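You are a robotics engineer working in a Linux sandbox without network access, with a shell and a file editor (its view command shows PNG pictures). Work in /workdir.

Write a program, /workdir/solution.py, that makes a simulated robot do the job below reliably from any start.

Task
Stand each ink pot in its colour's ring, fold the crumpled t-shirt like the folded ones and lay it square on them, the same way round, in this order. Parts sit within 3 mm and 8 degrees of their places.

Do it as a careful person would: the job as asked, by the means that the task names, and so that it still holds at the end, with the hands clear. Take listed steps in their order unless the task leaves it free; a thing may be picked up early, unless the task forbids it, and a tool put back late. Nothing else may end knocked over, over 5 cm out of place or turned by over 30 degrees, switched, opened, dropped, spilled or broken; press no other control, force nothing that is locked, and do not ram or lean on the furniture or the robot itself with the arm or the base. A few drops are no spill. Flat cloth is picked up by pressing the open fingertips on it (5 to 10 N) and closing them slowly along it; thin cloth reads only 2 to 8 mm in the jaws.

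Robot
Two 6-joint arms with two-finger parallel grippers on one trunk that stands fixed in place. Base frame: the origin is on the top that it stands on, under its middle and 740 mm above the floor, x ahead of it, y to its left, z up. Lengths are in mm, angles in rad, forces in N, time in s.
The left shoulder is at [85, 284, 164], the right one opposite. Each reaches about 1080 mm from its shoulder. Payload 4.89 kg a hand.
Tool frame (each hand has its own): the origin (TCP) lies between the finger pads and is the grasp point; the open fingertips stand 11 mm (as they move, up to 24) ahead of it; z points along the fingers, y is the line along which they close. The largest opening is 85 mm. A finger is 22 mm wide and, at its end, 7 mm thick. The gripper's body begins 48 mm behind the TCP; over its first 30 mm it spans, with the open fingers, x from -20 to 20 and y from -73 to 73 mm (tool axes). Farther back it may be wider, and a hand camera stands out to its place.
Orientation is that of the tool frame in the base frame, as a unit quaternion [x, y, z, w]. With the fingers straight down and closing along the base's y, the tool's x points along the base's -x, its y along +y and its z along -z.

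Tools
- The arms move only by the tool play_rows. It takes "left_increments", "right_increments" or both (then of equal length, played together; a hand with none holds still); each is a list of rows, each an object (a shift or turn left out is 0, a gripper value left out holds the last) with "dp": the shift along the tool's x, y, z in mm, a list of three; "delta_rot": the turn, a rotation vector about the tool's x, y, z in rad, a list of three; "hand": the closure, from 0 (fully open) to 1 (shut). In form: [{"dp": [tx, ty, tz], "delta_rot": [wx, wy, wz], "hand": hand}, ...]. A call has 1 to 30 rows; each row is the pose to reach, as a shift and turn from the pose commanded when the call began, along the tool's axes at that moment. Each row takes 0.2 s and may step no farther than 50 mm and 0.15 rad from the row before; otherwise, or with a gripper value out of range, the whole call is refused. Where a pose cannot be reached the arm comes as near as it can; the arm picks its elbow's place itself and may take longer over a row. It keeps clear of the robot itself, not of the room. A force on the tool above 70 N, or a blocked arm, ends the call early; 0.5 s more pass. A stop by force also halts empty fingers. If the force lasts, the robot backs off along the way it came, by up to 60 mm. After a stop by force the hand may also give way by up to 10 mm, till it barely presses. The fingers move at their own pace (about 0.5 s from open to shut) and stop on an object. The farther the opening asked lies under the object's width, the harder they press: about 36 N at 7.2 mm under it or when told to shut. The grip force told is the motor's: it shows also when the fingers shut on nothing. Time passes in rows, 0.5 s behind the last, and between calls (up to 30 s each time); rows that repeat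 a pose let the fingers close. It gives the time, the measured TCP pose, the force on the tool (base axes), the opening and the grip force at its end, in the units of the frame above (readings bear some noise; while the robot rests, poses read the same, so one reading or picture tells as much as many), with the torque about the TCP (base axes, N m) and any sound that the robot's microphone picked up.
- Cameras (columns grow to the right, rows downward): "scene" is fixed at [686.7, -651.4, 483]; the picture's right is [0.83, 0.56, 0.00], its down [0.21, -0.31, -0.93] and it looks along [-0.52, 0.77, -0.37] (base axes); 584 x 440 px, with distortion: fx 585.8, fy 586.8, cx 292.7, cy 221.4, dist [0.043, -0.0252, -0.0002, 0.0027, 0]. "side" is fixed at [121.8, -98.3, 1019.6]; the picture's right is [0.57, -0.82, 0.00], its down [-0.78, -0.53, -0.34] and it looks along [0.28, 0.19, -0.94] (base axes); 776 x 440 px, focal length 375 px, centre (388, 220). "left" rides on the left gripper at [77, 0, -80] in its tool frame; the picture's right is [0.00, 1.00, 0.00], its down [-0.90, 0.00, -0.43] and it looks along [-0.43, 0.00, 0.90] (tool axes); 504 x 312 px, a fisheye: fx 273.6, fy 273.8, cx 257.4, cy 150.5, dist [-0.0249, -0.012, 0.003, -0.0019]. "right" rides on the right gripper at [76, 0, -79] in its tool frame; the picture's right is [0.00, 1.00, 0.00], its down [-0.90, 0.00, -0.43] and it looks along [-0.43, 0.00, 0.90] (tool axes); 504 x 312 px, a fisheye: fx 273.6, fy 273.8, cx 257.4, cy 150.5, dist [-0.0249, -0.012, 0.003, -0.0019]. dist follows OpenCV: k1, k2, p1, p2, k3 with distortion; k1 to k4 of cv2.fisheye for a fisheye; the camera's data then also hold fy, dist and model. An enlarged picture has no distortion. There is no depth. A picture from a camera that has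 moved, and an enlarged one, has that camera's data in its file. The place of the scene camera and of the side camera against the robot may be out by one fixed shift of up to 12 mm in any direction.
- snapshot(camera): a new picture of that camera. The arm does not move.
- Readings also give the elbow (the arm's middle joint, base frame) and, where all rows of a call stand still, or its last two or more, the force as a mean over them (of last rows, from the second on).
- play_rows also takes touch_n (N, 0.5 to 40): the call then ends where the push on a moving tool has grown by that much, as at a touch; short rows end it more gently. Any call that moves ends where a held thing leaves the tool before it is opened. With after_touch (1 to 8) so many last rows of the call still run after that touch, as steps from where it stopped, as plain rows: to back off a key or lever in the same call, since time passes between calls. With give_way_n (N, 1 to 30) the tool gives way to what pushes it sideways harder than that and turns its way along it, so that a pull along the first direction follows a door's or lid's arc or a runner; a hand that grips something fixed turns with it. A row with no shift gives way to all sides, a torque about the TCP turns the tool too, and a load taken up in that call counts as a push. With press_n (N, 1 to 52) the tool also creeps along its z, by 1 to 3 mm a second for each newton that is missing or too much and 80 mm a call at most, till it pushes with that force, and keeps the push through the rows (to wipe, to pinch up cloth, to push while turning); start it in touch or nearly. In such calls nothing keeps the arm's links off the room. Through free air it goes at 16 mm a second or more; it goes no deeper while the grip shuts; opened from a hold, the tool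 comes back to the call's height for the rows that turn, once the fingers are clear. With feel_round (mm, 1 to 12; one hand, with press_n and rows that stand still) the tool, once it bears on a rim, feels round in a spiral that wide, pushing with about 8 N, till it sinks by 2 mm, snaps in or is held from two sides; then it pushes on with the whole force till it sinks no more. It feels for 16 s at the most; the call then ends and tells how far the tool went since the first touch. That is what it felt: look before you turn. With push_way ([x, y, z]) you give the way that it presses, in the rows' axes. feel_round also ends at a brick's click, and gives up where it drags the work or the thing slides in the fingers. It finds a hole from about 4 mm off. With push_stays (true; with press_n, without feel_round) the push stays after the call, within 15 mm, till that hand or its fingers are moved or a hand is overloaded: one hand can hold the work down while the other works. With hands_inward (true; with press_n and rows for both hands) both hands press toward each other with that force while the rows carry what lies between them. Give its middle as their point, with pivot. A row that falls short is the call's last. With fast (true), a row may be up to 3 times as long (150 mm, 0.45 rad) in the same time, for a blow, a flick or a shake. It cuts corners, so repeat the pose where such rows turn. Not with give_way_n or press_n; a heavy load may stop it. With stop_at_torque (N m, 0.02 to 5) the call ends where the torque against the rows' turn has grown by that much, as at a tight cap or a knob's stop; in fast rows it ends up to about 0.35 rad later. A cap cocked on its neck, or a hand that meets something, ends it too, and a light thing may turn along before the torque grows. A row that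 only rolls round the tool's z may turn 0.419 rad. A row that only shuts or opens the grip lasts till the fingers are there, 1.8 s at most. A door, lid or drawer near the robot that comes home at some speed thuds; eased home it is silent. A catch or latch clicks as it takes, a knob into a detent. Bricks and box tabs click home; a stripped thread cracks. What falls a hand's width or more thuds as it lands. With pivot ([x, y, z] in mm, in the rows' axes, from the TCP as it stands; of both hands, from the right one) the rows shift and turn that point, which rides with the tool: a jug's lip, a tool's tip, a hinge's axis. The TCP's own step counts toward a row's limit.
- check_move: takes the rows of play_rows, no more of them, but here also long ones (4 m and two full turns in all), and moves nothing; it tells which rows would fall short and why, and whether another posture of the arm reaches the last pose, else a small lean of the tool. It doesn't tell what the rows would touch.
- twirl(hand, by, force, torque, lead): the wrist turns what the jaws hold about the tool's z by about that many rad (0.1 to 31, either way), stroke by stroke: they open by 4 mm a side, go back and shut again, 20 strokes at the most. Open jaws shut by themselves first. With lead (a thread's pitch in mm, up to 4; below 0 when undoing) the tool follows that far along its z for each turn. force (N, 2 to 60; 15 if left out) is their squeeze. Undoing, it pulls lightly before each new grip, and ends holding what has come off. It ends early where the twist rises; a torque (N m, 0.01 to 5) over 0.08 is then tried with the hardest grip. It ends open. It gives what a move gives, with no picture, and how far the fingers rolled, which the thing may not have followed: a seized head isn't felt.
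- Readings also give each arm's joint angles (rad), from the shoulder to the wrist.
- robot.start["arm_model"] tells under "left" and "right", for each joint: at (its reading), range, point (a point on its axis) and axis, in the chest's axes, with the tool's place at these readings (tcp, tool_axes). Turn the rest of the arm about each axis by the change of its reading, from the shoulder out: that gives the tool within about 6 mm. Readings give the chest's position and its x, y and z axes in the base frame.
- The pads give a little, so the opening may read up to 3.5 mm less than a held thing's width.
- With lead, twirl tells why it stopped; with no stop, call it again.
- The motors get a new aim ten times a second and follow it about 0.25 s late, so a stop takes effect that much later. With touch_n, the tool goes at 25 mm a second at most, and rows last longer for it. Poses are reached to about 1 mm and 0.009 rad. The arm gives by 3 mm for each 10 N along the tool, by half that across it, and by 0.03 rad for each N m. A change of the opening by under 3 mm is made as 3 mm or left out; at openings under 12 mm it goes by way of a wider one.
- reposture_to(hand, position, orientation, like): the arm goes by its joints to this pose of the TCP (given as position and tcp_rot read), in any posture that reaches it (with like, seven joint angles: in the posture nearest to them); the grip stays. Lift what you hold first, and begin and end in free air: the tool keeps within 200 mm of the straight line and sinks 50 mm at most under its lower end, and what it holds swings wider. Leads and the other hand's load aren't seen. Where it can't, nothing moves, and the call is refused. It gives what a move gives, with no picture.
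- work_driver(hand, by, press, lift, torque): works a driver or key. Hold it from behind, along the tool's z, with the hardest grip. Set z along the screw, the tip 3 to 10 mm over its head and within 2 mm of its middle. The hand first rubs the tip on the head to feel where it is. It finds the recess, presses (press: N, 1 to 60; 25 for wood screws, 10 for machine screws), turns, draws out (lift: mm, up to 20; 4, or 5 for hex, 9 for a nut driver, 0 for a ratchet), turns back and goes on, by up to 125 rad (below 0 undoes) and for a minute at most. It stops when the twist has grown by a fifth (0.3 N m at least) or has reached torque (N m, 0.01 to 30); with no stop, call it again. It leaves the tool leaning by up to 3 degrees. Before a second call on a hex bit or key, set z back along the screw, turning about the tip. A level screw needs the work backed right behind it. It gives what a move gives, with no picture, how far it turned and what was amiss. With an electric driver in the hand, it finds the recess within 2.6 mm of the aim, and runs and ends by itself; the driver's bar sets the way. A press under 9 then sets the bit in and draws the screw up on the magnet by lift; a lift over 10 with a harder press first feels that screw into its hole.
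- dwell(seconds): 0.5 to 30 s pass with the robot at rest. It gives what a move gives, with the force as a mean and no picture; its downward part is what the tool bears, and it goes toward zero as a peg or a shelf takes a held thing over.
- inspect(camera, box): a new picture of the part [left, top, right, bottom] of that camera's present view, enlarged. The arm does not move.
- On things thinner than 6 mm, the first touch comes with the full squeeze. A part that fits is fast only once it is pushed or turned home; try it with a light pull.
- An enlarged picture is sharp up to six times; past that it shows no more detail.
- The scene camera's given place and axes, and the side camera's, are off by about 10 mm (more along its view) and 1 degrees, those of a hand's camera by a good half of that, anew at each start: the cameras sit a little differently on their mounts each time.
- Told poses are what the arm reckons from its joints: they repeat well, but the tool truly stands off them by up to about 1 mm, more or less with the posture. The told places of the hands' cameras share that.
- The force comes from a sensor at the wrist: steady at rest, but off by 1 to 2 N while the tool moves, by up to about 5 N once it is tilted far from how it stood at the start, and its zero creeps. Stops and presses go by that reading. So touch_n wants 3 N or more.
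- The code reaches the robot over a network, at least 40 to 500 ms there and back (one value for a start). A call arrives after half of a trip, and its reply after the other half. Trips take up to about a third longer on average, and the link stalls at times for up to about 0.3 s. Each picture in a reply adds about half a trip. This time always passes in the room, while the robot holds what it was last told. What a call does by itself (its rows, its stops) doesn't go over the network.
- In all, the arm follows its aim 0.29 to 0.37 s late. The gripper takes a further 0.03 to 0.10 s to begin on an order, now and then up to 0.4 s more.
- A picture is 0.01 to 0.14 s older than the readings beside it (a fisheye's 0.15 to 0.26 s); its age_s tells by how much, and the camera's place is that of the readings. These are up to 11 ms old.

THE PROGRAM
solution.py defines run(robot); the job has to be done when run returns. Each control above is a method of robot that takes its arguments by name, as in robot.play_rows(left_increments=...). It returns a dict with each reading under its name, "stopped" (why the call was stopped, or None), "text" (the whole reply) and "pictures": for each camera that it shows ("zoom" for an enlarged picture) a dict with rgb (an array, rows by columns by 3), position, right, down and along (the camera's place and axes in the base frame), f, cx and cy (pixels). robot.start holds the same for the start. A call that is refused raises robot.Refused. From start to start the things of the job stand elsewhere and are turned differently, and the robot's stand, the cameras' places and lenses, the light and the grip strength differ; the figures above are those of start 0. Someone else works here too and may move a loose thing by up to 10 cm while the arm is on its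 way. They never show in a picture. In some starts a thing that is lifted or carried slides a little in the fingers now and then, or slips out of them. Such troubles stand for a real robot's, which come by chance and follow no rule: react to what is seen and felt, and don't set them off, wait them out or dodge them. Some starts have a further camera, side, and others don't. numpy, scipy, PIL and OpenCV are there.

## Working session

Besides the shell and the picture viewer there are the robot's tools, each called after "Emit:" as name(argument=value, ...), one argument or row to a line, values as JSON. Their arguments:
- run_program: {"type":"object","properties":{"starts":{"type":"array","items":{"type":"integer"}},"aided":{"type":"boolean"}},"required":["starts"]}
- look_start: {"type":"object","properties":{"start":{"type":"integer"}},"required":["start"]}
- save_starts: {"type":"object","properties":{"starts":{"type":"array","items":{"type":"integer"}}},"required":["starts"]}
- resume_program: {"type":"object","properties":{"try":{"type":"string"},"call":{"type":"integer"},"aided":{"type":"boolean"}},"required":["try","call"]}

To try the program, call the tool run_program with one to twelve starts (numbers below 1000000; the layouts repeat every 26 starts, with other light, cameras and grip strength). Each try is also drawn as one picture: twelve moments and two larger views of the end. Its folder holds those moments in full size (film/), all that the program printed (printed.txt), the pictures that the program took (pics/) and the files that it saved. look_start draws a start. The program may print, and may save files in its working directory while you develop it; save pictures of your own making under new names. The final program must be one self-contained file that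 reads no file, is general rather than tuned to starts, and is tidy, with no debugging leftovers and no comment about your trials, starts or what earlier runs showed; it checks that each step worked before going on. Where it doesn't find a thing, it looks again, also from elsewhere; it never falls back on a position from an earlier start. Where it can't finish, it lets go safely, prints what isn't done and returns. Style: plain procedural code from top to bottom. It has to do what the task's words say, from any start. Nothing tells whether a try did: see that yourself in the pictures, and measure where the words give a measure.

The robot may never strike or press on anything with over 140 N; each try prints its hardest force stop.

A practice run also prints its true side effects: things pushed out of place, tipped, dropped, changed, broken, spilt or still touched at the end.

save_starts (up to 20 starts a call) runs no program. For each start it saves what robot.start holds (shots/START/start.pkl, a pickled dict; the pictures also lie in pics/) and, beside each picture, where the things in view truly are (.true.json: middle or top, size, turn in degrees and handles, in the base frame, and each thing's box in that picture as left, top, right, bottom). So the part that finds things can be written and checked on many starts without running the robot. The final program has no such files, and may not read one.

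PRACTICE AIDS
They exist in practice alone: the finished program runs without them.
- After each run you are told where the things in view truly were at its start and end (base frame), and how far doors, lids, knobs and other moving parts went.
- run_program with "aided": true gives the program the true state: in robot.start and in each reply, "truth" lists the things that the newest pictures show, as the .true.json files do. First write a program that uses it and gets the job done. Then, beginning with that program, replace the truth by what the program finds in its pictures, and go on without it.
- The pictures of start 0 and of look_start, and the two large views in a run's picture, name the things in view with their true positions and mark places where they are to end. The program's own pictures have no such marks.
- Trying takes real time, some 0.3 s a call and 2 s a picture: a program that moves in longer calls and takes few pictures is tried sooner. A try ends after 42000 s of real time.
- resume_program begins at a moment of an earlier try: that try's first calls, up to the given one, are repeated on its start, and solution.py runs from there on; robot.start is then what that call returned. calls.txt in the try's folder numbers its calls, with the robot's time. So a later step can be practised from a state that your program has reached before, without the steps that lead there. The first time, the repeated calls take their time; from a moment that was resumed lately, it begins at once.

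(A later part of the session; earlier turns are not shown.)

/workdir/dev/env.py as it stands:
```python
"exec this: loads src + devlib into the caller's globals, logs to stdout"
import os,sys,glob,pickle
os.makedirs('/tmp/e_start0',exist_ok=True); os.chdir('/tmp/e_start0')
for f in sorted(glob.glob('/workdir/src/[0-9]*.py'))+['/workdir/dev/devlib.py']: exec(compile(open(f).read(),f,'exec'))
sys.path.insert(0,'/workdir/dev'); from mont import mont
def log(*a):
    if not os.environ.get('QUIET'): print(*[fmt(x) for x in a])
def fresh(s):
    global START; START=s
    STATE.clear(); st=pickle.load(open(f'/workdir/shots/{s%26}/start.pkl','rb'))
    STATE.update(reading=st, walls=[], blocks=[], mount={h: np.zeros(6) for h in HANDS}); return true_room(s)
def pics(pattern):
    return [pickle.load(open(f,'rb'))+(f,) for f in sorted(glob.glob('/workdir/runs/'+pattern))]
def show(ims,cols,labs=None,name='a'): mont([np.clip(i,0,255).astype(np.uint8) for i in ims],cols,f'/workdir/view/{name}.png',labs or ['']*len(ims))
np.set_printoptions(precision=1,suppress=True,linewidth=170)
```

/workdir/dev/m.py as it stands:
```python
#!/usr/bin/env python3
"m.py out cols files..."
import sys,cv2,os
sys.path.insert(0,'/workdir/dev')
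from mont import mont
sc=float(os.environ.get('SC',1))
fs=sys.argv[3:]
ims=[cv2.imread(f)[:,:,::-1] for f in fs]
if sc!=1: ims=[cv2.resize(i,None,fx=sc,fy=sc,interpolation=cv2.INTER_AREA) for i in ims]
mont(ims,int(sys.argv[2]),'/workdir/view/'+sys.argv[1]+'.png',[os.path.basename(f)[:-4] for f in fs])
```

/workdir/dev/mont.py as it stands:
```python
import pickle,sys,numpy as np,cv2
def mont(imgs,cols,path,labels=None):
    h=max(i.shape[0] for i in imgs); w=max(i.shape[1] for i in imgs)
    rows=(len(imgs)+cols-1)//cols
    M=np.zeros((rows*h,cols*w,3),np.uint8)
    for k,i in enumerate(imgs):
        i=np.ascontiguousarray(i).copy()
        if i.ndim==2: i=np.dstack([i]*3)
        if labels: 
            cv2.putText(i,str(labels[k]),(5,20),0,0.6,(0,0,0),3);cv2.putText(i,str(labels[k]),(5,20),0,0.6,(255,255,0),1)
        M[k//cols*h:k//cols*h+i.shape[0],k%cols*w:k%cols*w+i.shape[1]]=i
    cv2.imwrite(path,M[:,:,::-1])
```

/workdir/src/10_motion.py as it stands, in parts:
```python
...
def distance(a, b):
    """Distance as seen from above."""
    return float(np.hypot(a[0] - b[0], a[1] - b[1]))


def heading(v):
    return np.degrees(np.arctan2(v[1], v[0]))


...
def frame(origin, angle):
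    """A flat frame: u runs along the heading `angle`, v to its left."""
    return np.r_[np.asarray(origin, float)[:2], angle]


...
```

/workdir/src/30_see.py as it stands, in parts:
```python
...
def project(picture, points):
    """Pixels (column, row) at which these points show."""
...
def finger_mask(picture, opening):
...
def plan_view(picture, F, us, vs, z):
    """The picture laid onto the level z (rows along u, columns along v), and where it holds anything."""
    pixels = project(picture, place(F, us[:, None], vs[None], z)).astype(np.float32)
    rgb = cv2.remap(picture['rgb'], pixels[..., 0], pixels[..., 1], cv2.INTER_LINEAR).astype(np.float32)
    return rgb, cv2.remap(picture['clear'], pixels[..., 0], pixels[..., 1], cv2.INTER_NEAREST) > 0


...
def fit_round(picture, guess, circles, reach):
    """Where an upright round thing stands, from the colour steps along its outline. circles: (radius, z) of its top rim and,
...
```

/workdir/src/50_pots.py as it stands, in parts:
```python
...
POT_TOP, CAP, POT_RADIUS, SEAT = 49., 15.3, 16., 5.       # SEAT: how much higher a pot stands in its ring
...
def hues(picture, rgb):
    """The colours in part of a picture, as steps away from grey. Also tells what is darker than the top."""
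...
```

```bash
cd /workdir; grep -v "^  #\|travel room" runs/036_start87/log.txt | sed -n '60,400p' | grep -n "^pot\|pic my\|^ring\|in ring\|GAVE" | cut -c1-160 | awk '{printf "%s | ", $0} END{print ""}' | sed 's/  pic my\///g; s/ call [0-9]*//g; s/[0-9]*://g' | cut -c1-6000
```

```text
pot 1 [160.9, 129.0] truth [1.1, -1.0] | 008_pot | pot 1 None truth None | 009_search | 010_search | pot plan [[51.6, 'r', -18.0, True], [53.2, 'r', 18.0, True], [77.8, 'r', 32.0, True]] | 011_pot | pot 1 [160.6, 129.0] truth [1.4, -1.0] | 012_pot | pot 1 None truth None | 013_search | 014_search | pot plan [[101.8, 'r', 18.0, True], [102.0, 'r', -18.0, True], [172.8, 'r', 32.0, True]] | 015_pot | pot 0 [372.9, 38.0] truth [0.1, -1.0] | 016_pot | pot 0 [372.1, 37.7] truth [0.9, -0.7] | 017_ring | ring 0 [289.3, -183.1] expected [288.9, -183.4] colour off x10 0.8 | pot plan [[102.0, 'r', 0.0, True], [117.2, 'r', 18.0, True], [122.8, 'r', -18.0, True]] | 018_pot | pot 3 [434.6, -19.3] truth [0.4, -0.7] | 019_pot | pot 3 [434.1, -19.6] truth [0.9, -0.4] | 020_ring | ring 3 [174.8, -68.5] expected [175.2, -68.2] colour off x10 0.0 | pot plan [[44.1, 'r', 18.0, True], [57.4, 'r', -18.0, True], [78.8, 'r', 32.0, True]] | 021_pot | pot 2 [308.3, -89.7] truth [0.7, -0.3] | 022_pot | pot 2 [308.6, -89.6] truth [0.4, -0.4] | 023_ring | ring 2 [213.1, -106.6] expected [212.9, -106.8] colour off x10 0.4 | pot plan [[10.1, 'r', 0.0, True], [47.7, 'r', -18.0, True], [50.5, 'r', 18.0, True]] | 024_pot | pot 4 [290.5, -21.9] truth [0.5, -1.1] | 025_pot | pot 4 [290.1, -22.5] truth [0.9, -0.5] | 026_ring | ring 4 [136.8, -30.0] expected [137.1, -30.0] colour off x10 0.0 | pot plan [[51.6, 'r', -18.0, True], [53.2, 'r', 18.0, True], [78.5, 'r', 32.0, True]] | 027_pot | pot 1 [160.5, 129.3] truth [1.5, -1.3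] | 028_pot | pot 1 None truth None | 029_search | 030_search | pot plan [[51.6, 'r', -18.0, True], [53.2, 'r', 18.0, True], [78.5, 'r', 32.0, True]] | 031_pot | pot 1 [160.7, 129.1] truth [1.3, -1.1] | 032_pot | pot 1 None truth None | 033_search | 034_search | pot plan [[51.6, 'r', -18.0, True], [53.2, 'r', 18.0, True], [78.5, 'r', 32.0, True]] | 035_pot | pot 1 [161.0, 129.1] truth [1.0, -1.1] | 036_pot | pot 1 None truth None | 037_search | 038_search | pot plan [[51.6, 'r', -18.0, True], [53.2, 'r', 18.0, True], [78.5, 'r', 32.0, True]] | 039_pot | pot 1 [160.6, 129.1] truth [1.4, -1.1] | 040_pot | pot 1 None truth None | 041_search | 042_search | pot plan [[51.6, 'r', -18.0, True], [53.2, 'r', 18.0, True], [78.5, 'r', 32.0, True]] | 043_pot | pot 1 [160.8, 129.0] truth [1.2, -1.0] | 044_pot | pot 1 None truth None | 045_search | 046_search | pot plan [[51.6, 'r', -18.0, True], [53.2, 'r', 18.0, True], [78.5, 'r', 32.0, True]] | 047_pot | pot 1 [160.9, 128.9] truth [1.1, -0.9] | 048_pot | pot 1 None truth None | 049_search | 050_search | pot plan [[51.6, 'r', -18.0, True], [53.2, 'r', 18.0, True], [78.5, 'r', 32.0, True]] | 051_pot | pot 1 [160.9, 129.4] truth [1.1, -1.4] | 052_pot | pot 1 None truth None | 053_search | 054_search | pot plan [[51.6, 'r', -18.0, True], [53.2, 'r', 18.0, True], [78.5, 'r', 32.0, True]] | 055_pot | pot 1 [160.8, 128.8] truth [1.2, -0.8] | 056_pot | pot 1 None truth None | 057_search | 058_search | pot plan [[51.6, 'r', -18.0, True], [53.2, 'r', 18.0, True], [78.5, 'r', 32.0, True]] | 059_pot | pot 1 [160.7, 129.1] truth [1.3, -1.1] | 060_pot | pot 1 None truth None | 061_search | 062_search | pot plan [[51.6, 'r', -18.0, True], [53.2, 'r', 18.0, True], [78.5, 'r', 32.0, True]] | 063_pot | pot 1 [160.7, 129.0] truth [1.3, -1.0] | 064_pot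 | pot 1 None truth None | 065_search | 066_search | pot plan [[51.6, 'r', -18.0, True], [53.2, 'r', 18.0, True], [78.5, 'r', 32.0, True]] | 067_pot | pot 1 [161.0, 128.9] truth [1.0, -0.9] | 068_pot | pot 1 None truth None | 069_search | 070_search | pot plan [[51.7, 'r', -18.0, True], [53.3, 'r', 18.0, True], [78.5, 'r', 32.0, True]] | 071_pot | pot 1 [160.8, 128.9] truth [1.2, -0.9] | 072_pot | pot 1 None truth None | 073_check |   in ring? 100.0 |   in ring? 100.0 |   in ring? 33.3 |   in ring? 43.9 |   in ring? 100.0 |   in ring? 100.0 |   in ring? 100.0 |   in ring? 100.0 |   in ring? 81.7 |   in ring? 81.7 | 074_search | 075_search | pot plan [[51.6, 'r', -18.0, True], [53.2, 'r', 18.0, True], [78.5, 'r', 32.0, True]] | 076_pot | pot 1 [160.9, 129.3] truth [1.1, -1.3] | 077_pot | pot 1 None truth None | 078_search | 079_search | pot plan [[51.6, 'r', -18.0, True], [53.2, 'r', 18.0, True], [78.5, 'r', 32.0, True]] | 080_pot | pot 1 [160.6, 129.1] truth [1.4, -1.1] | 081_pot | pot 1 None truth None | 082_search | 083_search | pot plan [[51.7, 'r', -18.0, True], [53.2, 'r', 18.0, True], [78.5, 'r', 32.0, True]] | 084_pot | pot 1 [160.7, 129.1] truth [1.3, -1.1] | 085_pot | pot 1 None truth None | 086_search | 087_search | pot plan [[51.6, 'r', -18.0, True], [53.2, 'r', 18.0, True], [78.5, 'r', 32.0, True]] | 088_pot | pot 1 [160.5, 129.0] truth [1.5, -1.0] | 089_pot | pot 1 None truth None | 090_search | 091_search | pot plan [[51.6, 'r', -18.0, True], [53.2, 'r', 18.0, True], [78.5, 'r', 32.0, True]] | 092_pot | pot 1 [160.7, 128.8] truth [1.3, -0.8] | 093_pot | pot 1 None truth None | 094_search | 095_search | pot plan [[51.6, 'r', -18.0, True], [53.2, 'r', 18.0, True], [78.5, 'r', 32.0, True]] | 096_pot | pot 1 [160.6, 128.9] truth [1.4, -0.9] | 097_pot | pot 1 None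 truth None | 098_check |   in ring? 100.0 |   in ring? 100.0 |   in ring? 34.1 |   in ring? 44.5 |   in ring? 100.0 |   in ring? 100.0 |   in ring? 100.0 |   in ring? 100.0 |   in ring? 83.2 |   in ring? 83.2 | GAVE UP 2 of the ink pots could not be stood in their rings | 
```

```bash
cd /workdir; grep "^pot\|pic my\|^ring\|in ring\|GAVE\|^colours" runs/036_start65/log.txt | cut -c1-260 | awk '{printf "%s | ", $0} END{print ""}' | sed 's/  pic my\///g; s/ call [0-9]*//g' | cut -c1-6000
```

```text
001_survey | 002_survey | 003_survey | 004_rackr | 005_rackr | 006_rackr | 007_rackl | 008_rackl | 009_rackl | colours x10 [[0.0, -0.0], [-10.0, 0.2], [-6.0, -8.0], [4.0, -9.2], [9.9, -1.5]] pots {0: [284.2, 21.5], 1: [396.4, -70.7], 2: [239.4, -41.3], 3: [531.9, 29.4], 4: [142.9, -168.4]} | pot plan [[2.0, 'r', 0.0, True], [27.3, 'l', 0.0, True], [38.0, 'r', -18.0, True]] | 010_pot | pot 3 [532.2, 29.7] truth [-1.2, -0.7] | 011_pot | pot 3 None truth None | 012_search | pot plan [[2.0, 'r', 0.0, True], [27.3, 'l', 0.0, True], [38.0, 'r', -18.0, True]] | 013_pot | pot 3 [531.7, 29.1] truth [-0.7, -0.1] | 014_pot | pot 3 None truth None | 015_search | pot plan [[67.3, 'r', 32.0, True], [82.5, 'l', 0.0, True], [83.2, 'l', 18.0, True]] | 016_pot | pot 4 [143.7, -168.1] truth [-0.7, -0.9] | 017_pot | pot 4 [143.2, -168.4] truth [-0.2, -0.6] | 018_ring | ring 4 [485.7, -174.6] expected [485.5, -174.5] colour off x10 0.1 | pot plan [[2.6, 'r', 0.0, True], [28.8, 'l', 0.0, True], [38.6, 'r', 18.0, True]] | 019_pot | pot 1 [396.8, -71.2] truth [-0.8, -0.8] | 020_pot | pot 1 [396.6, -71.5] truth [-0.6, -0.5] | 021_ring | ring 1 [323.7, -174.4] expected [323.7, -174.7] colour off x10 0.0 | pot plan [[32.4, 'l', 0.0, True], [39.9, 'r', 18.0, True], [52.1, 'r', -18.0, True]] | 022_pot |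 pot 0 [284.5, 20.5] truth [-0.5, 0.5] | 023_pot | pot 0 [284.2, 21.1] truth [-0.2, -0.1] | 024_ring | ring 0 [269.6, -174.0] expected [269.7, -174.4] colour off x10 0.0 | pot plan [[3.2, 'r', 0.0, True], [29.1, 'l', 0.0, True], [39.2, 'r', -18.0, True]] | 025_pot | pot 2 [239.1, -41.8] truth [-0.1, -0.2] | 026_pot | pot 2 [239.3, -41.5] truth [-0.3, -0.5] | 027_ring | ring 2 [377.8, -174.4] expected [377.6, -174.0] colour off x10 0.4 | pot plan [[2.0, 'r', 0.0, True], [27.3, 'l', 0.0, True], [38.0, 'r', -18.0, True]] | 028_pot | pot 3 [532.2, 29.1] truth [-1.2, -0.1] | 029_pot | pot 3 None truth None | 030_search | pot plan [[2.0, 'r', 0.0, True], [27.3, 'l', 0.0, True], [38.0, 'r', -18.0, True]] | 031_pot | pot 3 [532.2, 29.5] truth [-1.2, -0.5] | 032_pot | pot 3 None truth None | 033_search | pot plan [[2.0, 'r', 0.0, True], [27.3, 'l', 0.0, True], [38.0, 'r', -18.0, True]] | 034_pot | pot 3 [532.4, 29.5] truth [-1.4, -0.5] | 035_pot | pot 3 None truth None | 036_search | pot plan [[2.0, 'r', 0.0, True], [27.3, 'l', 0.0, True], [38.0, 'r', -18.0, True]] | 037_pot | pot 3 [532.4, 29.5] truth [-1.4, -0.5] | 038_pot | pot 3 None truth None | 039_search | pot plan [[2.0, 'r', 0.0, True], [27.3, 'l', 0.0, True], [38.0, 'r', -18.0, True]] | 040_pot | pot 3 [532.5, 29.5] truth [-1.5, -0.5] | 041_pot | pot 3 None truth None | 042_search | pot plan [[2.0, 'r', 0.0, True], [27.3, 'l', 0.0, True], [38.0, 'r', -18.0, True]] | 043_pot | pot 3 [531.5, 29.0] truth [-0.5, 0.0] | 044_pot | pot 3 None truth None | 045_search | pot plan [[2.0, 'r', 0.0, True], [27.3, 'l', 0.0, True], [38.0, 'r', -18.0, True]] | 046_pot | pot 3 [532.4, 29.9] truth [-1.4, -0.9] | 047_pot | pot 3 None truth None | 048_search | pot plan [[2.0, 'r', 0.0, True], [27.3, 'l', 0.0, True], [38.0, 'r', -18.0, True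]] | 049_pot | pot 3 [532.6, 29.2] truth [-1.6, -0.2] | 050_pot | pot 3 None truth None | 051_search | pot plan [[2.0, 'r', 0.0, True], [27.3, 'l', 0.0, True], [38.0, 'r', -18.0, True]] | 052_pot | pot 3 [532.2, 29.3] truth [-1.2, -0.3] | 053_pot | pot 3 None truth None | 054_search | pot plan [[2.0, 'r', 0.0, True], [27.3, 'l', 0.0, True], [38.0, 'r', -18.0, True]] | 055_pot | pot 3 [532.0, 29.3] truth [-1.0, -0.3] | 056_pot | pot 3 None truth None | 057_search | pot plan [[2.0, 'r', 0.0, True], [27.3, 'l', 0.0, True], [38.0, 'r', -18.0, True]] | 058_pot | pot 3 [532.4, 29.3] truth [-1.4, -0.3] | 059_pot | pot 3 None truth None | 060_search | pot plan [[2.0, 'r', 0.0, True], [27.3, 'l', 0.0, True], [38.0, 'r', -18.0, True]] | 061_pot | pot 3 [532.1, 29.2] truth [-1.1, -0.2] | 062_pot | pot 3 None truth None | 063_check |   in ring? 100.0 |   in ring? 100.0 |   in ring? 100.0 |   in ring? 100.0 |   in ring? 100.0 |   in ring? 100.0 |   in ring? 16.0 |   in ring? 37.2 |   in ring? 99.8 |   in ring? 100.0 | 064_check |   in ring? 99.2 |   in ring? 99.2 |   in ring? 100.0 |   in ring? 100.0 |   in ring? 100.0 |   in ring? 100.0 |   in ring? 13.3 |   in ring? 28.5 |   in ring? 94.0 |   in ring? 100.0 | 065_search | pot plan [[2.0, 'r', 0.0, True], [27.3, 'l', 0.0, True], [38.0, 'r', -18.0, True]] | 066_pot | pot 3 [532.5, 29.4] truth [-1.5, -0.4] | 067_pot | pot 3 None truth None | 068_search | pot plan [[2.0, 'r', 0.0, True], [27.3, 'l', 0.0, True], [38.0, 'r', -18.0, True]] | 069_pot | pot 3 [532.3, 29.0] truth [-1.3, 0.0] | 070_pot | pot 3 None truth None | 071_search | pot plan [[2.0, 'r', 0.0, True], [27.3, 'l', 0.0, True], [38.0, 'r', -18.0, True]] | 072_pot | pot 3 [532.4, 29.4] truth [-1.4, -0.4] | 073_pot | pot 3 None truth None | 074_search | pot plan [[2.0, 'r', 0.0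, True], [27.3, 'l', 0.0, True], [38.0, 'r', -18.0, True]] | 075_pot | pot 3 [532.3, 29.5] truth [-1.3, -0.5] | 076_pot | pot 3 None truth None | 077_search | pot plan [[2.0, 'r', 0.0, True], [27.3, 'l', 0.0, True], [38.0, 'r', -18.0, True]] | 078_pot | pot 3 [532.3, 29.2] truth [-1.3, -0.2] | 079_pot | pot 3 None truth None | 080_search | pot plan [[2.0, 'r', 0.0, True], [27.3, 'l', 0.0, True], [38.0, 'r', -18.0, True]] | 081_pot | pot 3 [532.3, 29.4] truth [-1.3, -0.4] | 082_pot | pot 3 None truth None | 083_check |   in ring? 100.0 |   in ring? 100.0 |   in ring? 100.0 |   in ring? 100.0 |   in ring? 100.0 |   in ring? 100.0 |   in ring? 15.2 |   in ring? 39.5 |   in ring? 100.0 |   in ring? 100.0 | 084_check |   in ring? 99.8 |   in ring? 99.8 |   in ring? 100.0 |   in ring? 100.0 |   in ring? 100.0 |   in ring? 100.0 |   in ring? 13.1 |   in ring? 27.9 |   in ring? 95.6 |   in ring? 100.0 | GAVE UP 1 of the ink pots could not be stood in their rings | 
```

```bash
cd /workdir; export OMP_NUM_THREADS=1; SC=1 python3 dev/m.py a 2 runs/036_start87/my/007_pot.png runs/036_start87/my/008_pot.png runs/036_start65/my/010_pot.png runs/036_start65/my/011_pot.png
```

```text
(no output)
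```

View /workdir/view/a.png

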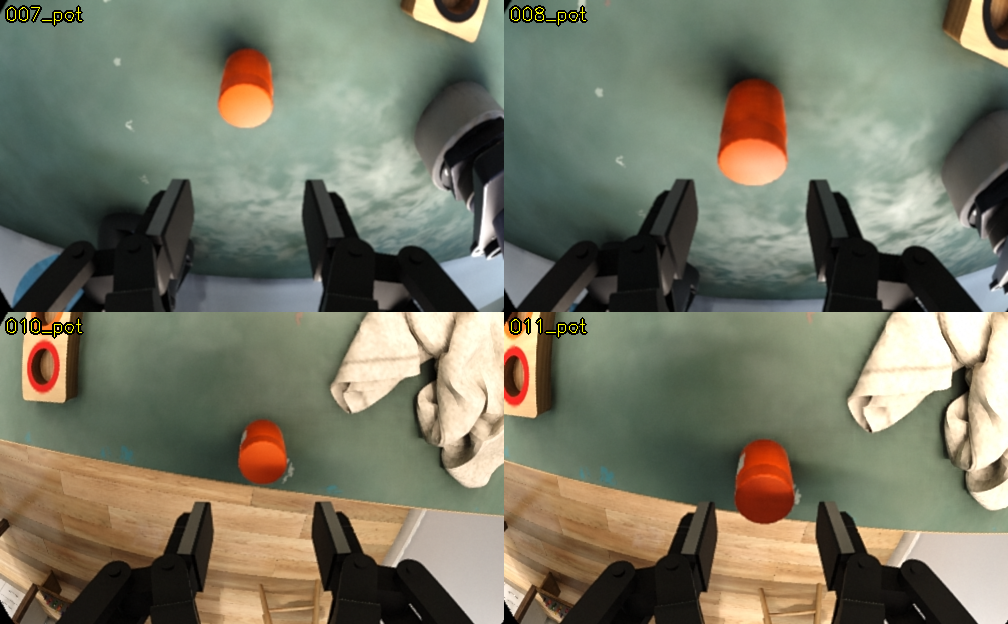

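```bash
cd /workdir; export OMP_NUM_THREADS=1; cat > dev/t_hue.py <<'EOF'
import os; os.environ['QUIET']='1'
exec(open('/workdir/dev/env.py').read())
from collections import defaultdict
D=defaultdict(list)
for run in sorted(sum([glob.glob('/workdir/runs/'+a+'_start*') for a in sys.argv[1:]],[])):
    s=int(run.split('start')[-1]); fresh(s); n=0
    for p,r,truth,f in pics(os.path.basename(run)+'/my/*_pot.pkl')[:14]:
        pots={k:np.array(truth[k+' ink pot']['centre']) for k in 'black teal green orange red'.split() if k+' ink pot' in truth}
        if not pots: continue
        p['clear']=finger_mask(p,r[p['hand']+'_width']); k=min(pots,key=lambda k:distance(pots[k],p['tool'][0]))
        if distance(pots[k],p['tool'][0])>20: continue
        off=np.arange(-24.,25); rgb,seen=plan_view(p,frame(pots[k],0),off,off,49.); h,dark=hues(p,rgb); cap=np.hypot(off[:,None],off)<12
        m=np.median(h[cap],0); mid,ag=fit_round(p,p['tool'][0][:2],[(CAP,POT_TOP),(POT_RADIUS,0.)],9)
        D[k,p['tool'][0][2]<100].append((heading(m),np.linalg.norm(m),ag,distance(mid,pots[k])))
for k in sorted(D): a=np.array(D[k]); print(k,len(a),'hue',np.percentile(a[:,0],[0,10,50,90,100]),'str',10*np.percentile(a[:,1],[0,50,100]),'agreed',100*np.percentile(a[:,2],[0,10,50]),'err',np.percentile(a[:,3],[50,100]))
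EOF
python3 dev/t_hue.py 036 035 032 031 030
```

```text
('black', np.False_) 26 hue [-124.1  -76.3  114.8  150.2  153.8] str [0.1 0.3 0.8] agreed [76.7 79.7 86.7] err [1.3 2.7]
('black', np.True_) 23 hue [-113.2  -88.5  114.2  135.7  142.1] str [0.  0.3 1. ] agreed [73.3 75.8 83.9] err [1.2 2.4]
('green', np.False_) 22 hue [-131.6 -131.2 -129.3 -127.9 -123.6] str [13.6 17.7 19.8] agreed [78.2 83.3 96.7] err [0.9 2.7]
('green', np.True_) 20 hue [-131.8 -131.4 -130.2 -128.2 -123.8] str [13.5 17.9 20.2] agreed [80.  84.7 99.2] err [0.6 2.7]
('orange', np.False_) 32 hue [-66.2 -63.6 -57.8 -41.8 -39.6] str [ 3.9 14.5 20.2] agreed [68.  81.7 95. ] err [1.1 1.9]
('orange', np.True_) 30 hue [-67.9 -63.  -47.6 -33.8 -30.1] str [ 1.9 15.5 21.3] agreed [76.4 79.8 93.3] err [0.9 1.9]
('red', np.False_) 24 hue [-5.3 -4.3 -2.9 -2.3 -1.7] str [12.9 19.3 21.5] agreed [75.  78.8 88.3] err [1.3 3.7]
('red', np.True_) 19 hue [-6.2 -4.1 -2.2 -1.6 -1.2] str [10.9 19.9 22.4] agreed [75.  78.3 89.1] err [1.3 2. ]
('teal', np.False_) 20 hue [-179.7  142.2  178.9  179.4  179.6] str [12.9 17.5 20.7] agreed [78.3 81.5 95.8] err [0.9 2.2]
('teal', np.True_) 20 hue [-179.6 -177.6  178.9  179.5  179.8] str [12.8 17.3 20.3] agreed [70.9 76.7 95. ] err [0.9 1.8]
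```

```bash
cd /workdir; grep -n -B12 -A12 "slip\|left the\|leaves" runs/036_start55/log.txt | cut -c1-240 | head -60; echo; grep -n -B8 -A6 "slip\|left the\|leaves" runs/036_start59/log.txt | cut -c1-240 | head -40; grep -l "slip\|has left\|left the" runs/*/log.txt; grep -h -i "slip\|has left\|left the" runs/*/log.txt | cut -c1-260
```

```text
94-  #26 t=54.7 real=202 rows=29  l:[540, 420, 260] e=1 F=[0.2, 0.0, 0.3]  w=85.3 r:[214, -280, 140] e=0 F=[0.3, -0.7, -0.5]  w=48.7  
95-  #27 t=55.9 real=207 rows=2  l:[540, 420, 260] e=1 F=[-0.2, -0.3, 0.8]  w=85.3 r:[136, -288, 126] e=1 F=[-0.1, -0.9, -1.3]  w=48.7  
96-  pic my/012_pot call 28
97-   round [134.5, -289.9] grow -4.7 share 98.3
98-pot 4 [134.5, -289.9] truth [-0.5, 1.9]
99-  #29 t=57.9 real=216 rows=4  r:[134, -290, 82] e=0 F=[-0.6, -0.6, -0.4]  w=48.7  
100-  pic my/013_pot call 30
101-   round [134.9, -289.4] grow -2.8 share 100.0
102-pot 4 [134.9, -289.4] truth [-0.9, 1.4]
103-  #31 t=60.8 real=228 rows=4 {'touch_n': 6} r:[135, -290, 42] e=0 F=[-0.4, -0.7, -0.8] [0.01, -0.11, -0.01] w=48.7  
104-  #32 t=62.8 real=238 rows=1  r:[135, -289, 42] e=0 F=[-0.2, -1.0, -0.4]  w=31.3  
105-   travel room 27.3
106:  #33 t=64.6 real=246 rows=15  l:[540, 420, 261] e=1 F=[-0.1, -0.2, 0.6]  w=85.3 r:[226, -218, 119] e=300 F=[-0.7, -0.1, 0.2]  w=0.0 stopped in row 6 (right hand): the held thing left the tool; the commanded pose  
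107:  TEXT time_s: 64.6 | left_position: [540.4, 420.3, 260.7] | left_tcp_rot: [0.001, 1.0, -0.003, 0.001] | left_force: [-0.1, -0.2, 0.6] | left_torque: [0.03, -0.03, 0.01] | left_width: 85.3 | left_finger_force: 0.1 | left_ ...  0.0, 2.17
108-  #34 t=66.2 real=251 rows=2  r:[226, -218, 125] e=0 F=[-0.3, -0.6, -0.3]  w=48.7  
109-   travel room 63.5
110-  #35 t=68.7 real=260 rows=8  l:[541, 420, 260] e=1 F=[0.4, -0.2, 0.1]  w=85.3 r:[381, -306, 304] e=1 F=[-0.1, 0.3, 0.3]  w=85.3  
111-  pic my/014_search call 36
112-   travel room 79.4
113-  #37 t=70.9 real=268 rows=5  l:[540, 420, 260] e=1 F=[-0.1, -0.7, 0.1]  w=85.3 r:[366, -114, 304] e=2 F=[0.6, -0.2, 0.0]  w=85.3  
114-  pic my/015_search call 38
115-   round [172.0, -175.9] grow -11.7 share 36.7
116-   round [153.5, -185.5] grow -22.3 share 38.3
117-   travel room 65.6
118-  #39 t=73.9 real=280 rows=9  l:[539, 420, 260] e=1 F=[0.0, -0.5, 0.3]  w=85.3 r:[381, -511, 304] e=1 F=[0.6, 0.4, 0.4]  w=85.3  
119-  pic my/016_search call 40

81-  #20 t=50.9 real=185 rows=4  r:[533, -24, 82] e=0 F=[0.4, 0.2, 0.0]  w=48.0  
82-  pic my/011_pot call 21
83-   round [533.2, -24.3] grow -9.3 share 81.7
84-   round [546.3, -21.3] grow 4.4 share 43.3
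85-pot 2 [533.2, -24.3] truth [-0.2, 1.3]
86-  #22 t=54.2 real=197 rows=4 {'touch_n': 6} r:[533, -24, 42] e=0 F=[0.9, 0.5, -1.1] [-0.11, 0.14, 0.01] w=48.0  
87-  #23 t=56.1 real=206 rows=1  r:[533, -24, 42] e=0 F=[1.0, 0.2, -1.0]  w=31.6  
88-   travel room 82.3
89:  #24 t=57.6 real=213 rows=7  l:[476, 659, 260] e=1 F=[-0.5, -1.1, 0.4]  w=85.0 r:[484, -76, 120] e=147 F=[1.2, 0.2, -0.8]  w=0.0 stopped in row 4 (right hand): the held thing left the tool; the commanded pose  
90:  TEXT time_s: 57.6 | left_position: [476.1, 659.1, 259.6] | left_tcp_rot: [-0.259, 0.966, -0.001, 0.001] | left_force: [-0.5, -1.1, 0.4] | left_torque: [0.15, -0.07, 0.0] | left_width: 85.0 | left_finger_force: 0.1 | lef ... 2.154, 1.56
91-  #25 t=59.3 real=218 rows=2  r:[483, -76, 125] e=0 F=[0.5, -0.2, -0.3]  w=48.4  
92-   travel room 89.4
93-  #26 t=62.1 real=228 rows=5  l:[474, 660, 260] e=1 F=[0.1, -1.5, -0.1]  w=85.0 r:[421, -142, 304] e=0 F=[0.4, 0.4, -0.7]  w=85.0  
94-  pic my/012_search call 27
95-   travel room 56.5
96-  #28 t=64.6 real=237 rows=4  l:[476, 661, 260] e=1 F=[-0.3, -0.7, 0.4]  w=85.0 r:[411, 38, 304] e=1 F=[0.3, -0.7, -0.7]  w=85.0  
runs/006_start17/log.txt
runs/006_start6/log.txt
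runs/019_start79/log.txt
runs/030_start0/log.txt
runs/030_start6/log.txt
runs/036_start55/log.txt
runs/036_start59/log.txt
runs/036_start83/log.txt
  #12 t=39.8 real=173 rows=13  r:[269, -3, 124] err=209.3 F=[0.1, -0.6, 0.0] w=0.0 g=21.0 stopped in row 7 (right hand): the held thing left the tool; the commanded pose is now the 
  #14 t=40.1 real=190 rows=13  r:[433, -31, 125] err=152.4 F=[0.7, 0.0, -0.2] w=0.0 g=18.5 stopped in row 8 (right hand): the held thing left the tool; the commanded pose is now the 
  #77 t=67.8 real=467 rows=12  l:[386, 348, 158] err=240.5 F=[0.5, 0.2, -1.0] w=0.0 g=0.1 r:[397, 4, 161] err=239.6 F=[0.5, 0.4, -0.9] w=1.5 g=21.2 stopped in row 7 (left hand): the held thing left the tool; the commanded pose is now the  
  #29 t=58.4 real=217 rows=6  l:[476, 661, 260] e=1 F=[0.2, 0.2, 0.0] w=85.3 r:[412, -158, 132] e=25 F=[-0.4, 0.4, 0.4] w=0.0 stopped in row 6 (right hand): the held thing left the tool; the commanded pose  
  TEXT time_s: 58.4 | left_position: [476.4, 660.6, 260.4] | left_tcp_rot: [-0.259, 0.966, 0.003, -0.001] | left_force: [0.2, 0.2, 0.0] | left_torque: [-0.02, 0.02, 0.01] | left_width: 85.3 | left_finger_force: 0.0 | left ... , 0.0, 2.173, 2.147, 1.569, 0.286]
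  #26 t=67.6 real=255 rows=3  r:[431, -176, 86] e=9 F=[-1.4, 2.0, 9.7] w=0.0 stopped in row 3 (right hand): the held thing left the tool; the commanded pose  
  #33 t=64.6 real=246 rows=15  l:[540, 420, 261] e=1 F=[-0.1, -0.2, 0.6]  w=85.3 r:[226, -218, 119] e=300 F=[-0.7, -0.1, 0.2]  w=0.0 stopped in row 6 (right hand): the held thing left the tool; the commanded pose  
  TEXT time_s: 64.6 | left_position: [540.4, 420.3, 260.7] | left_tcp_rot: [0.001, 1.0, -0.003, 0.001] | left_force: [-0.1, -0.2, 0.6] | left_torque: [0.03, -0.03, 0.01] | left_width: 85.3 | left_finger_force: 0.1 | left_ ...  0.0, 2.178, 1.499, 1.976, -0.368]
  #24 t=57.6 real=213 rows=7  l:[476, 659, 260] e=1 F=[-0.5, -1.1, 0.4]  w=85.0 r:[484, -76, 120] e=147 F=[1.2, 0.2, -0.8]  w=0.0 stopped in row 4 (right hand): the held thing left the tool; the commanded pose  
  TEXT time_s: 57.6 | left_position: [476.1, 659.1, 259.6] | left_tcp_rot: [-0.259, 0.966, -0.001, 0.001] | left_force: [-0.5, -1.1, 0.4] | left_torque: [0.15, -0.07, 0.0] | left_width: 85.0 | left_finger_force: 0.1 | lef ... 2.154, 1.566, 0.424] | right_elbow
  #32 t=63.4 real=238 rows=7  l:[511, 584, 259] e=1 F=[0.0, 0.0, 0.4]  w=85.3 r:[435, -224, 136] e=1 F=[0.1, 0.5, -0.2]  w=0.0 stopped in row 7 (right hand): the held thing left the tool; the commanded pose  
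```

```bash
cd /workdir; for r in 006_start17 006_start6 030_start0 030_start6 036_start83; do echo == $r; grep -n -B3 -A14 "held thing left" runs/$r/log.txt | grep -v "TEXT\|round\|travel room" | cut -c1-200 | head -16; done; sed -n '22,27p' runs/036_start59/calls.txt | cut -c1-700
```

```text
== 006_start17
13-pot green (np.float64(128.54268741695898), 'right', 0, 0, np.float64(134.05968819895114), 87.99350635659934)
14-  #10 t=29.2 real=125 rows=15  l:[540, 420, 300] err=0.7 F=[0.0, 0.2, 0.0] w=50.4 g=0.0  
15-  #11 t=32.7 real=138 rows=12  r:[263, 7, 124] err=0.6 F=[0.6, -0.2, 0.0] w=55.2 g=0.1  
16:  #12 t=39.8 real=173 rows=13  r:[269, -3, 124] err=209.3 F=[0.1, -0.6, 0.0] w=0.0 g=21.0 stopped in row 7 (right hand): the held thing left the tool; the commanded pose is now the 
17-  #13 t=49.5 real=219 rows=28 {'touch_n': 6} r:[377, -175, 40] err=0.6 F=[-0.4, -0.3, 0.7] w=0.0 g=20.0  
18-  #14 t=51.0 real=226 rows=3  r:[377, -176, 125] err=0.7 F=[0.4, -0.2, -0.1] w=49.9 g=0.0  
19-pot orange (np.float64(124.25707266765001), 'right', 75, 0, np.float64(51.550647974511804), np.float64(91.0))
20-  #15 t=54.1 real=240 rows=10  r:[405, -104, 125] err=1.2 F=[0.3, -0.6, -0.1] w=55.2 g=0.0  
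21-  #16 t=59.3 real=268 rows=18  r:[431, -175, 75] err=1.0 F=[0.7, -0.4, -0.1] w=31.7 g=24.7  
22-  #17 t=61.2 real=279 rows=5 {'touch_n': 6} r:[432, -175, 59] err=19.3 F=[0.1, -0.4, -0.4] w=31.7 g=24.5 stopped in row 4 (right hand): the force on the tool changed by as much as was asked; the  
23-  #18 t=62.7 real=287 rows=3  r:[432, -175, 125] err=0.6 F=[0.9, -0.5, 0.1] w=50.4 g=0.1  
24-pot red (np.float64(130.79260713383306), 'right', 0, 0, np.float64(69.26037828369117), np.float64(91.0))
25-  #19 t=64.4 real=295 rows=3  r:[461, -58, 125] err=0.4 F=[0.5, -0.8, 0.5] w=55.7 g=0.1  
26-  #20 t=68.2 real=316 rows=11  r:[488, -176, 75] err=1.7 F=[0.1, -0.4, 0.3] w=32.0 g=25.0  
27-  #21 t=70.1 real=328 rows=5 {'touch_n': 6} r:[487, -175, 59] err=19.1 F=[-0.2, 0.0, -0.3] w=31.7 g=24.9 stopped in row 4 (right hand): the force on the tool changed by as much as was asked; the  
28-  #22 t=71.6 real=337 rows=3  r:[488, -175, 126] err=0.7 F=[0.6, 0.1, -0.1] w=50.9 g=0.1  
== 006_start6
16-  #12 t=34.4 real=166 rows=3  r:[377, -175, 125] err=0.3 F=[0.6, -0.2, -0.3] w=50.4 g=0.1  
17-pot orange (np.float64(129.88554589603092), 'right', 0, 0, np.float64(70.03570517957252), np.float64(91.0))
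18-  #13 t=36.8 real=176 rows=5  r:[432, 43, 125] err=0.8 F=[0.3, -0.6, -0.1] w=55.6 g=0.0  
19:  #14 t=40.1 real=190 rows=13  r:[433, -31, 125] err=152.4 F=[0.7, 0.0, -0.2] w=0.0 g=18.5 stopped in row 8 (right hand): the held thing left the tool; the commanded pose is now the 
20-  #15 t=48.0 real=225 rows=21 {'touch_n': 6} r:[432, -175, 40] err=0.5 F=[0.8, -0.2, 0.7] w=0.0 g=19.3  
21-  #16 t=49.8 real=234 rows=3  r:[432, -175, 125] err=0.4 F=[0.5, 0.1, -0.1] w=50.0 g=0.0  
22-pot red (np.float64(130.69176690854067), 'right', 0, 0, np.float64(140.91131963046828), np.float64(91.0))
23-  #17 t=52.3 real=245 rows=5  r:[524, 13, 125] err=0.9 F=[0.1, -0.1, -0.7] w=55.2 g=0.0  
24-  #18 t=56.7 real=266 rows=12  r:[488, -175, 75] err=0.7 F=[0.3, -0.6, 0.7] w=31.6 g=25.8  
25-  #19 t=59.3 real=282 rows=5 {'touch_n': 6} r:[488, -175, 47] err=6.6 F=[0.2, 0.0, 1.1] w=31.6 g=25.6 stopped in row 5 (right hand): the force on the tool changed by as much as was asked; the  
26-  #20 t=61.0 real=290 rows=3  r:[487, -175, 125] err=0.5 F=[0.6, 0.2, 0.0] w=50.4 g=0.1  
27-  #21 t=64.0 real=301 rows=4  l:[435, 260, 344] err=0.5 F=[0.4, -1.0, -0.3] w=85.2 g=0.1 r:[400, -101, 200] err=0.6 F=[0.9, -0.5, -0.5] w=50.4 g=0.1  
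28-heap TRUTH open 0.28 top 67.0 {'centre': [264, 187, 21], 'own_corners': [[304, 177, 3], [318, 197, 2], [260, 283, 1], [364, 93, 2]], 'neck': [261, 138, 1]} {}
29-pinch left [258.4, 293.5, 26.0] room 23.9 pitch -15
30-pinch right [341.4, 96.0, 24.0] room 73.0 pitch 0
31-  #23 t=68.2 real=323 rows=7  l:[258, 292, 117] err=1.9 F=[0.5, -1.1, 0.4] w=41.6 g=0.0 r:[342, 95, 114] err=0.9 F=[0.8, -0.9, -0.5] w=55.6 g=0.1  
== 030_start0
94-  #27 t=54.5 real=201 rows=4 {'touch_n': 6} r:[257, -72, 43] e=1 F=[-0.2, 0.0, 0.6] w=48.1  
95-  #28 t=56.5 real=208 rows=1  r:[257, -72, 43] e=0 F=[-0.4, -0.3, 1.1] w=31.7  
97:  #29 t=58.4 real=217 rows=6  l:[476, 661, 260] e=1 F=[0.2, 0.2, 0.0] w=85.3 r:[412, -158, 132] e=25 F=[-0.4, 0.4, 0.4] w=0.0 stopped in row 6 (right hand): the held thing left the tool; the comman
99-  #30 t=60.1 real=222 rows=2  r:[412, -158, 132] e=0 F=[0.1, -0.3, 1.1] w=48.1  
101-  #31 t=62.1 real=227 rows=5  l:[475, 660, 260] e=1 F=[0.8, -0.1, 0.2] w=85.3 r:[422, -140, 304] e=0 F=[-1.0, 0.6, 0.4] w=85.3  
102-  pic my/014_search call 32
106-pot plan [[1.8, 'r'], [37.8, 'r'], [37.8, 'r'], [28.7, 'l'], [64.7, 'l'], [64.7, 'l']]
108-  #33 t=64.4 real=234 rows=5  l:[476, 660, 260] e=1 F=[0.4, -0.2, 0.2] w=85.3 r:[440, -78, 125] e=1 F=[0.2, 0.2, 1.0] w=48.1  
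109-  pic my/015_pot call 34
111-pot 4 [436.7, -80.7] truth [-0.7, -1.3]
112-  #35 t=66.3 real=241 rows=4  r:[437, -81, 82] e=0 F=[-0.2, -0.3, 0.8] w=48.1  
== 030_start6
95-  pic my/012_ring call 25
97-ring 3 [430.3, -175.1] expected [430.6, -175.1]
98:  #26 t=67.6 real=255 rows=3  r:[431, -176, 86] e=9 F=[-1.4, 2.0, 9.7] w=0.0 stopped in row 3 (right hand): the held thing left the tool; the commanded pose  
99-  #27 t=69.0 real=263 rows=7 {'touch_n': 6} r:[431, -176, 86] e=47 F=[0.7, 0.3, 1.4] w=0.0 stopped in row 2 (right hand): the force on the tool changed by as much as was a 
100-  #28 t=71.0 real=270 rows=2  r:[432, -177, 125] e=1 F=[0.6, -0.2, -0.4] w=48.0  
102-  #29 t=73.4 real=279 rows=6  l:[428, 729, 260] e=0 F=[0.2, -0.1, -0.2] w=85.2 r:[421, -140, 305] e=1 F=[0.8, -0.2, -0.6] w=84.8  
103-  pic my/013_search call 30
108-  #31 t=76.2 real=290 rows=4  l:[428, 728, 260] e=0 F=[0.5, 0.2, 1.0] w=85.2 r:[412, 40, 304] e=1 F=[1.0, -0.1, 0.0] w=84.8  
109-  pic my/014_search call 32
== 036_start83
112-  #30 t=58.8 real=219 rows=4 {'touch_n': 6} r:[252, -57, 42] e=0 F=[0.2, 0.1, -0.1] [-0.01, 0.02, 0.03] w=48.4  
113-  #31 t=60.8 real=227 rows=1  r:[252, -57, 42] e=0 F=[0.3, 0.3, 0.4]  w=31.7  
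115:  #32 t=63.4 real=238 rows=7  l:[511, 584, 259] e=1 F=[0.0, 0.0, 0.4]  w=85.3 r:[435, -224, 136] e=1 F=[0.1, 0.5, -0.2]  w=0.0 stopped in row 7 (right hand): the held thing left the tool; the comm
116-  #33 t=65.0 real=246 rows=2  r:[434, -224, 136] e=0 F=[0.0, 0.3, -0.3]  w=48.1  
118-  #34 t=66.8 real=252 rows=5  l:[511, 584, 259] e=1 F=[-0.2, -0.2, 0.2]  w=85.3 r:[372, -191, 303] e=1 F=[0.3, -0.1, -0.1]  w=85.3  
119-  pic my/014_search call 35
122-pot plan [[200.0, 'r', 0.0, False], [213.1, 'l', 0.0, False], [218.2, 'r', -18.0, False]]
124-  #36 t=69.0 real=261 rows=4  l:[511, 584, 260] e=1 F=[0.4, -0.4, 0.2]  w=85.3 r:[429, -224, 146] e=1 F=[0.2, 0.1, 0.2]  w=61.9  
125-  pic my/015_pot call 37
128-pot 4 [430.4, -227.3] truth [4.6, 2.3]
129-  #38 t=70.9 real=270 rows=4  r:[430, -227, 101] e=1 F=[0.2, 0.2, -0.3]  w=61.9  
22 54.2 s play_rows
23 56.1 s play_rows
24 57.6 s play_rows
25 59.3 s play_rows
26 62.1 s play_rows
27 62.4 s snapshot
```

```bash
cd /workdir; export OMP_NUM_THREADS=1; ls runs/036_start55/my/*.png | sed -n '14,22p'; SC=1 python3 dev/m.py a 2 runs/036_start55/my/014_search.png runs/036_start55/my/015_search.png runs/036_start59/my/012_search.png runs/036_start55/my/013_pot.png
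```

```text
runs/036_start55/my/014_search.png
runs/036_start55/my/015_search.png
runs/036_start55/my/016_search.png
runs/036_start55/my/017_search.png
runs/036_start55/my/018_search.png
runs/036_start55/my/019_search.png
runs/036_start55/my/020_search.png
runs/036_start55/my/021_pot.png
runs/036_start55/my/022_pot.png
```

View /workdir/view/a.png

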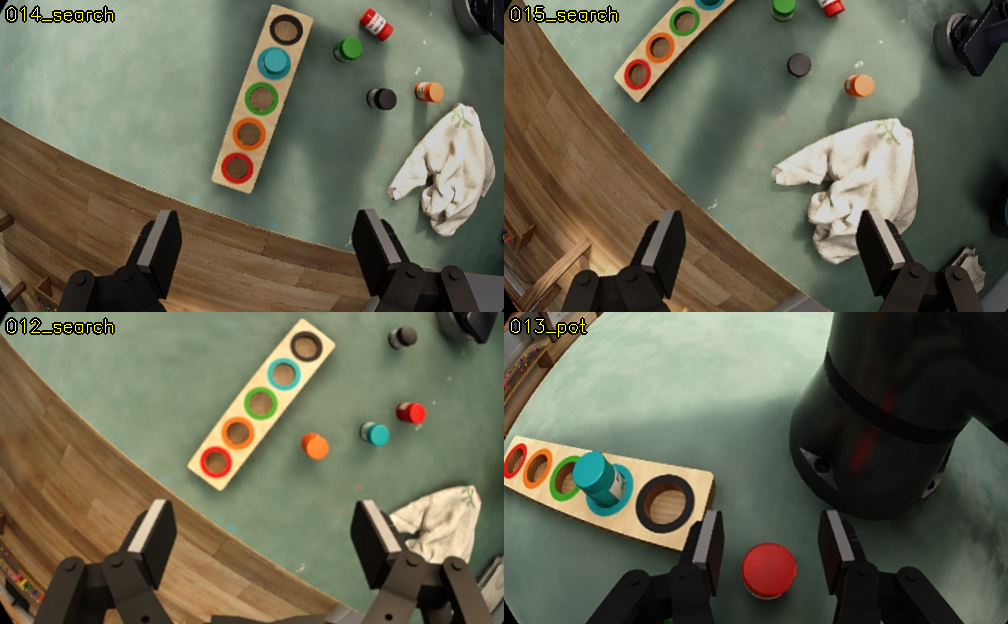

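```bash
cd /workdir; export OMP_NUM_THREADS=1; cat > /tmp/t1.py <<'EOF'
import os; os.environ['QUIET']='1'
exec(open('/workdir/dev/env.py').read())
fresh(55); P=pics('036_start55/my/*.pkl'); ims=[];labs=[]
print(P[13][2]['red ink pot'], P[13][2]['green ink pot'])
for p,r,t,f in P[13:]:
    c=np.array(t['red ink pot']['centre']); px=project(p,c); d=np.linalg.norm(c-p['position'])
    if 20<px[0]<484 and 20<px[1]<292 and p['clear'][int(px[1]),int(px[0])] and d<420 and len(ims)<8:
        off=np.arange(-45,45,.3); ims.append(plan_view(p,frame(c,0),off,off,16.)[0]); labs.append(f[-14:-4]+' %d'%d)
for f in ('036_start55/my/013_pot.pkl',):
    p=pics(f)[0][0]; ims.append(cv2.resize(p['rgb'][125:215,50:140],(300,300),interpolation=cv2.INTER_CUBIC)); labs.append('teal')
show(ims,4,labs)
EOF
python3 /tmp/t1.py
```

```text
{'name': 'red ink pot', 'centre': [152.0, -198.0, 16.0], 'size': [32.0, 32.0, 49.0], 'yaw': -16.0, 'tilt': 90, 'foot_top_z': [-3.0, 35.0]} {'name': 'green ink pot', 'centre': [215.0, -232.0, 25.0], 'size': [32.0, 32.0, 49.0], 'yaw': 112.0, 'tilt': 0, 'foot_top_z': [0.0, 49.0]}
```

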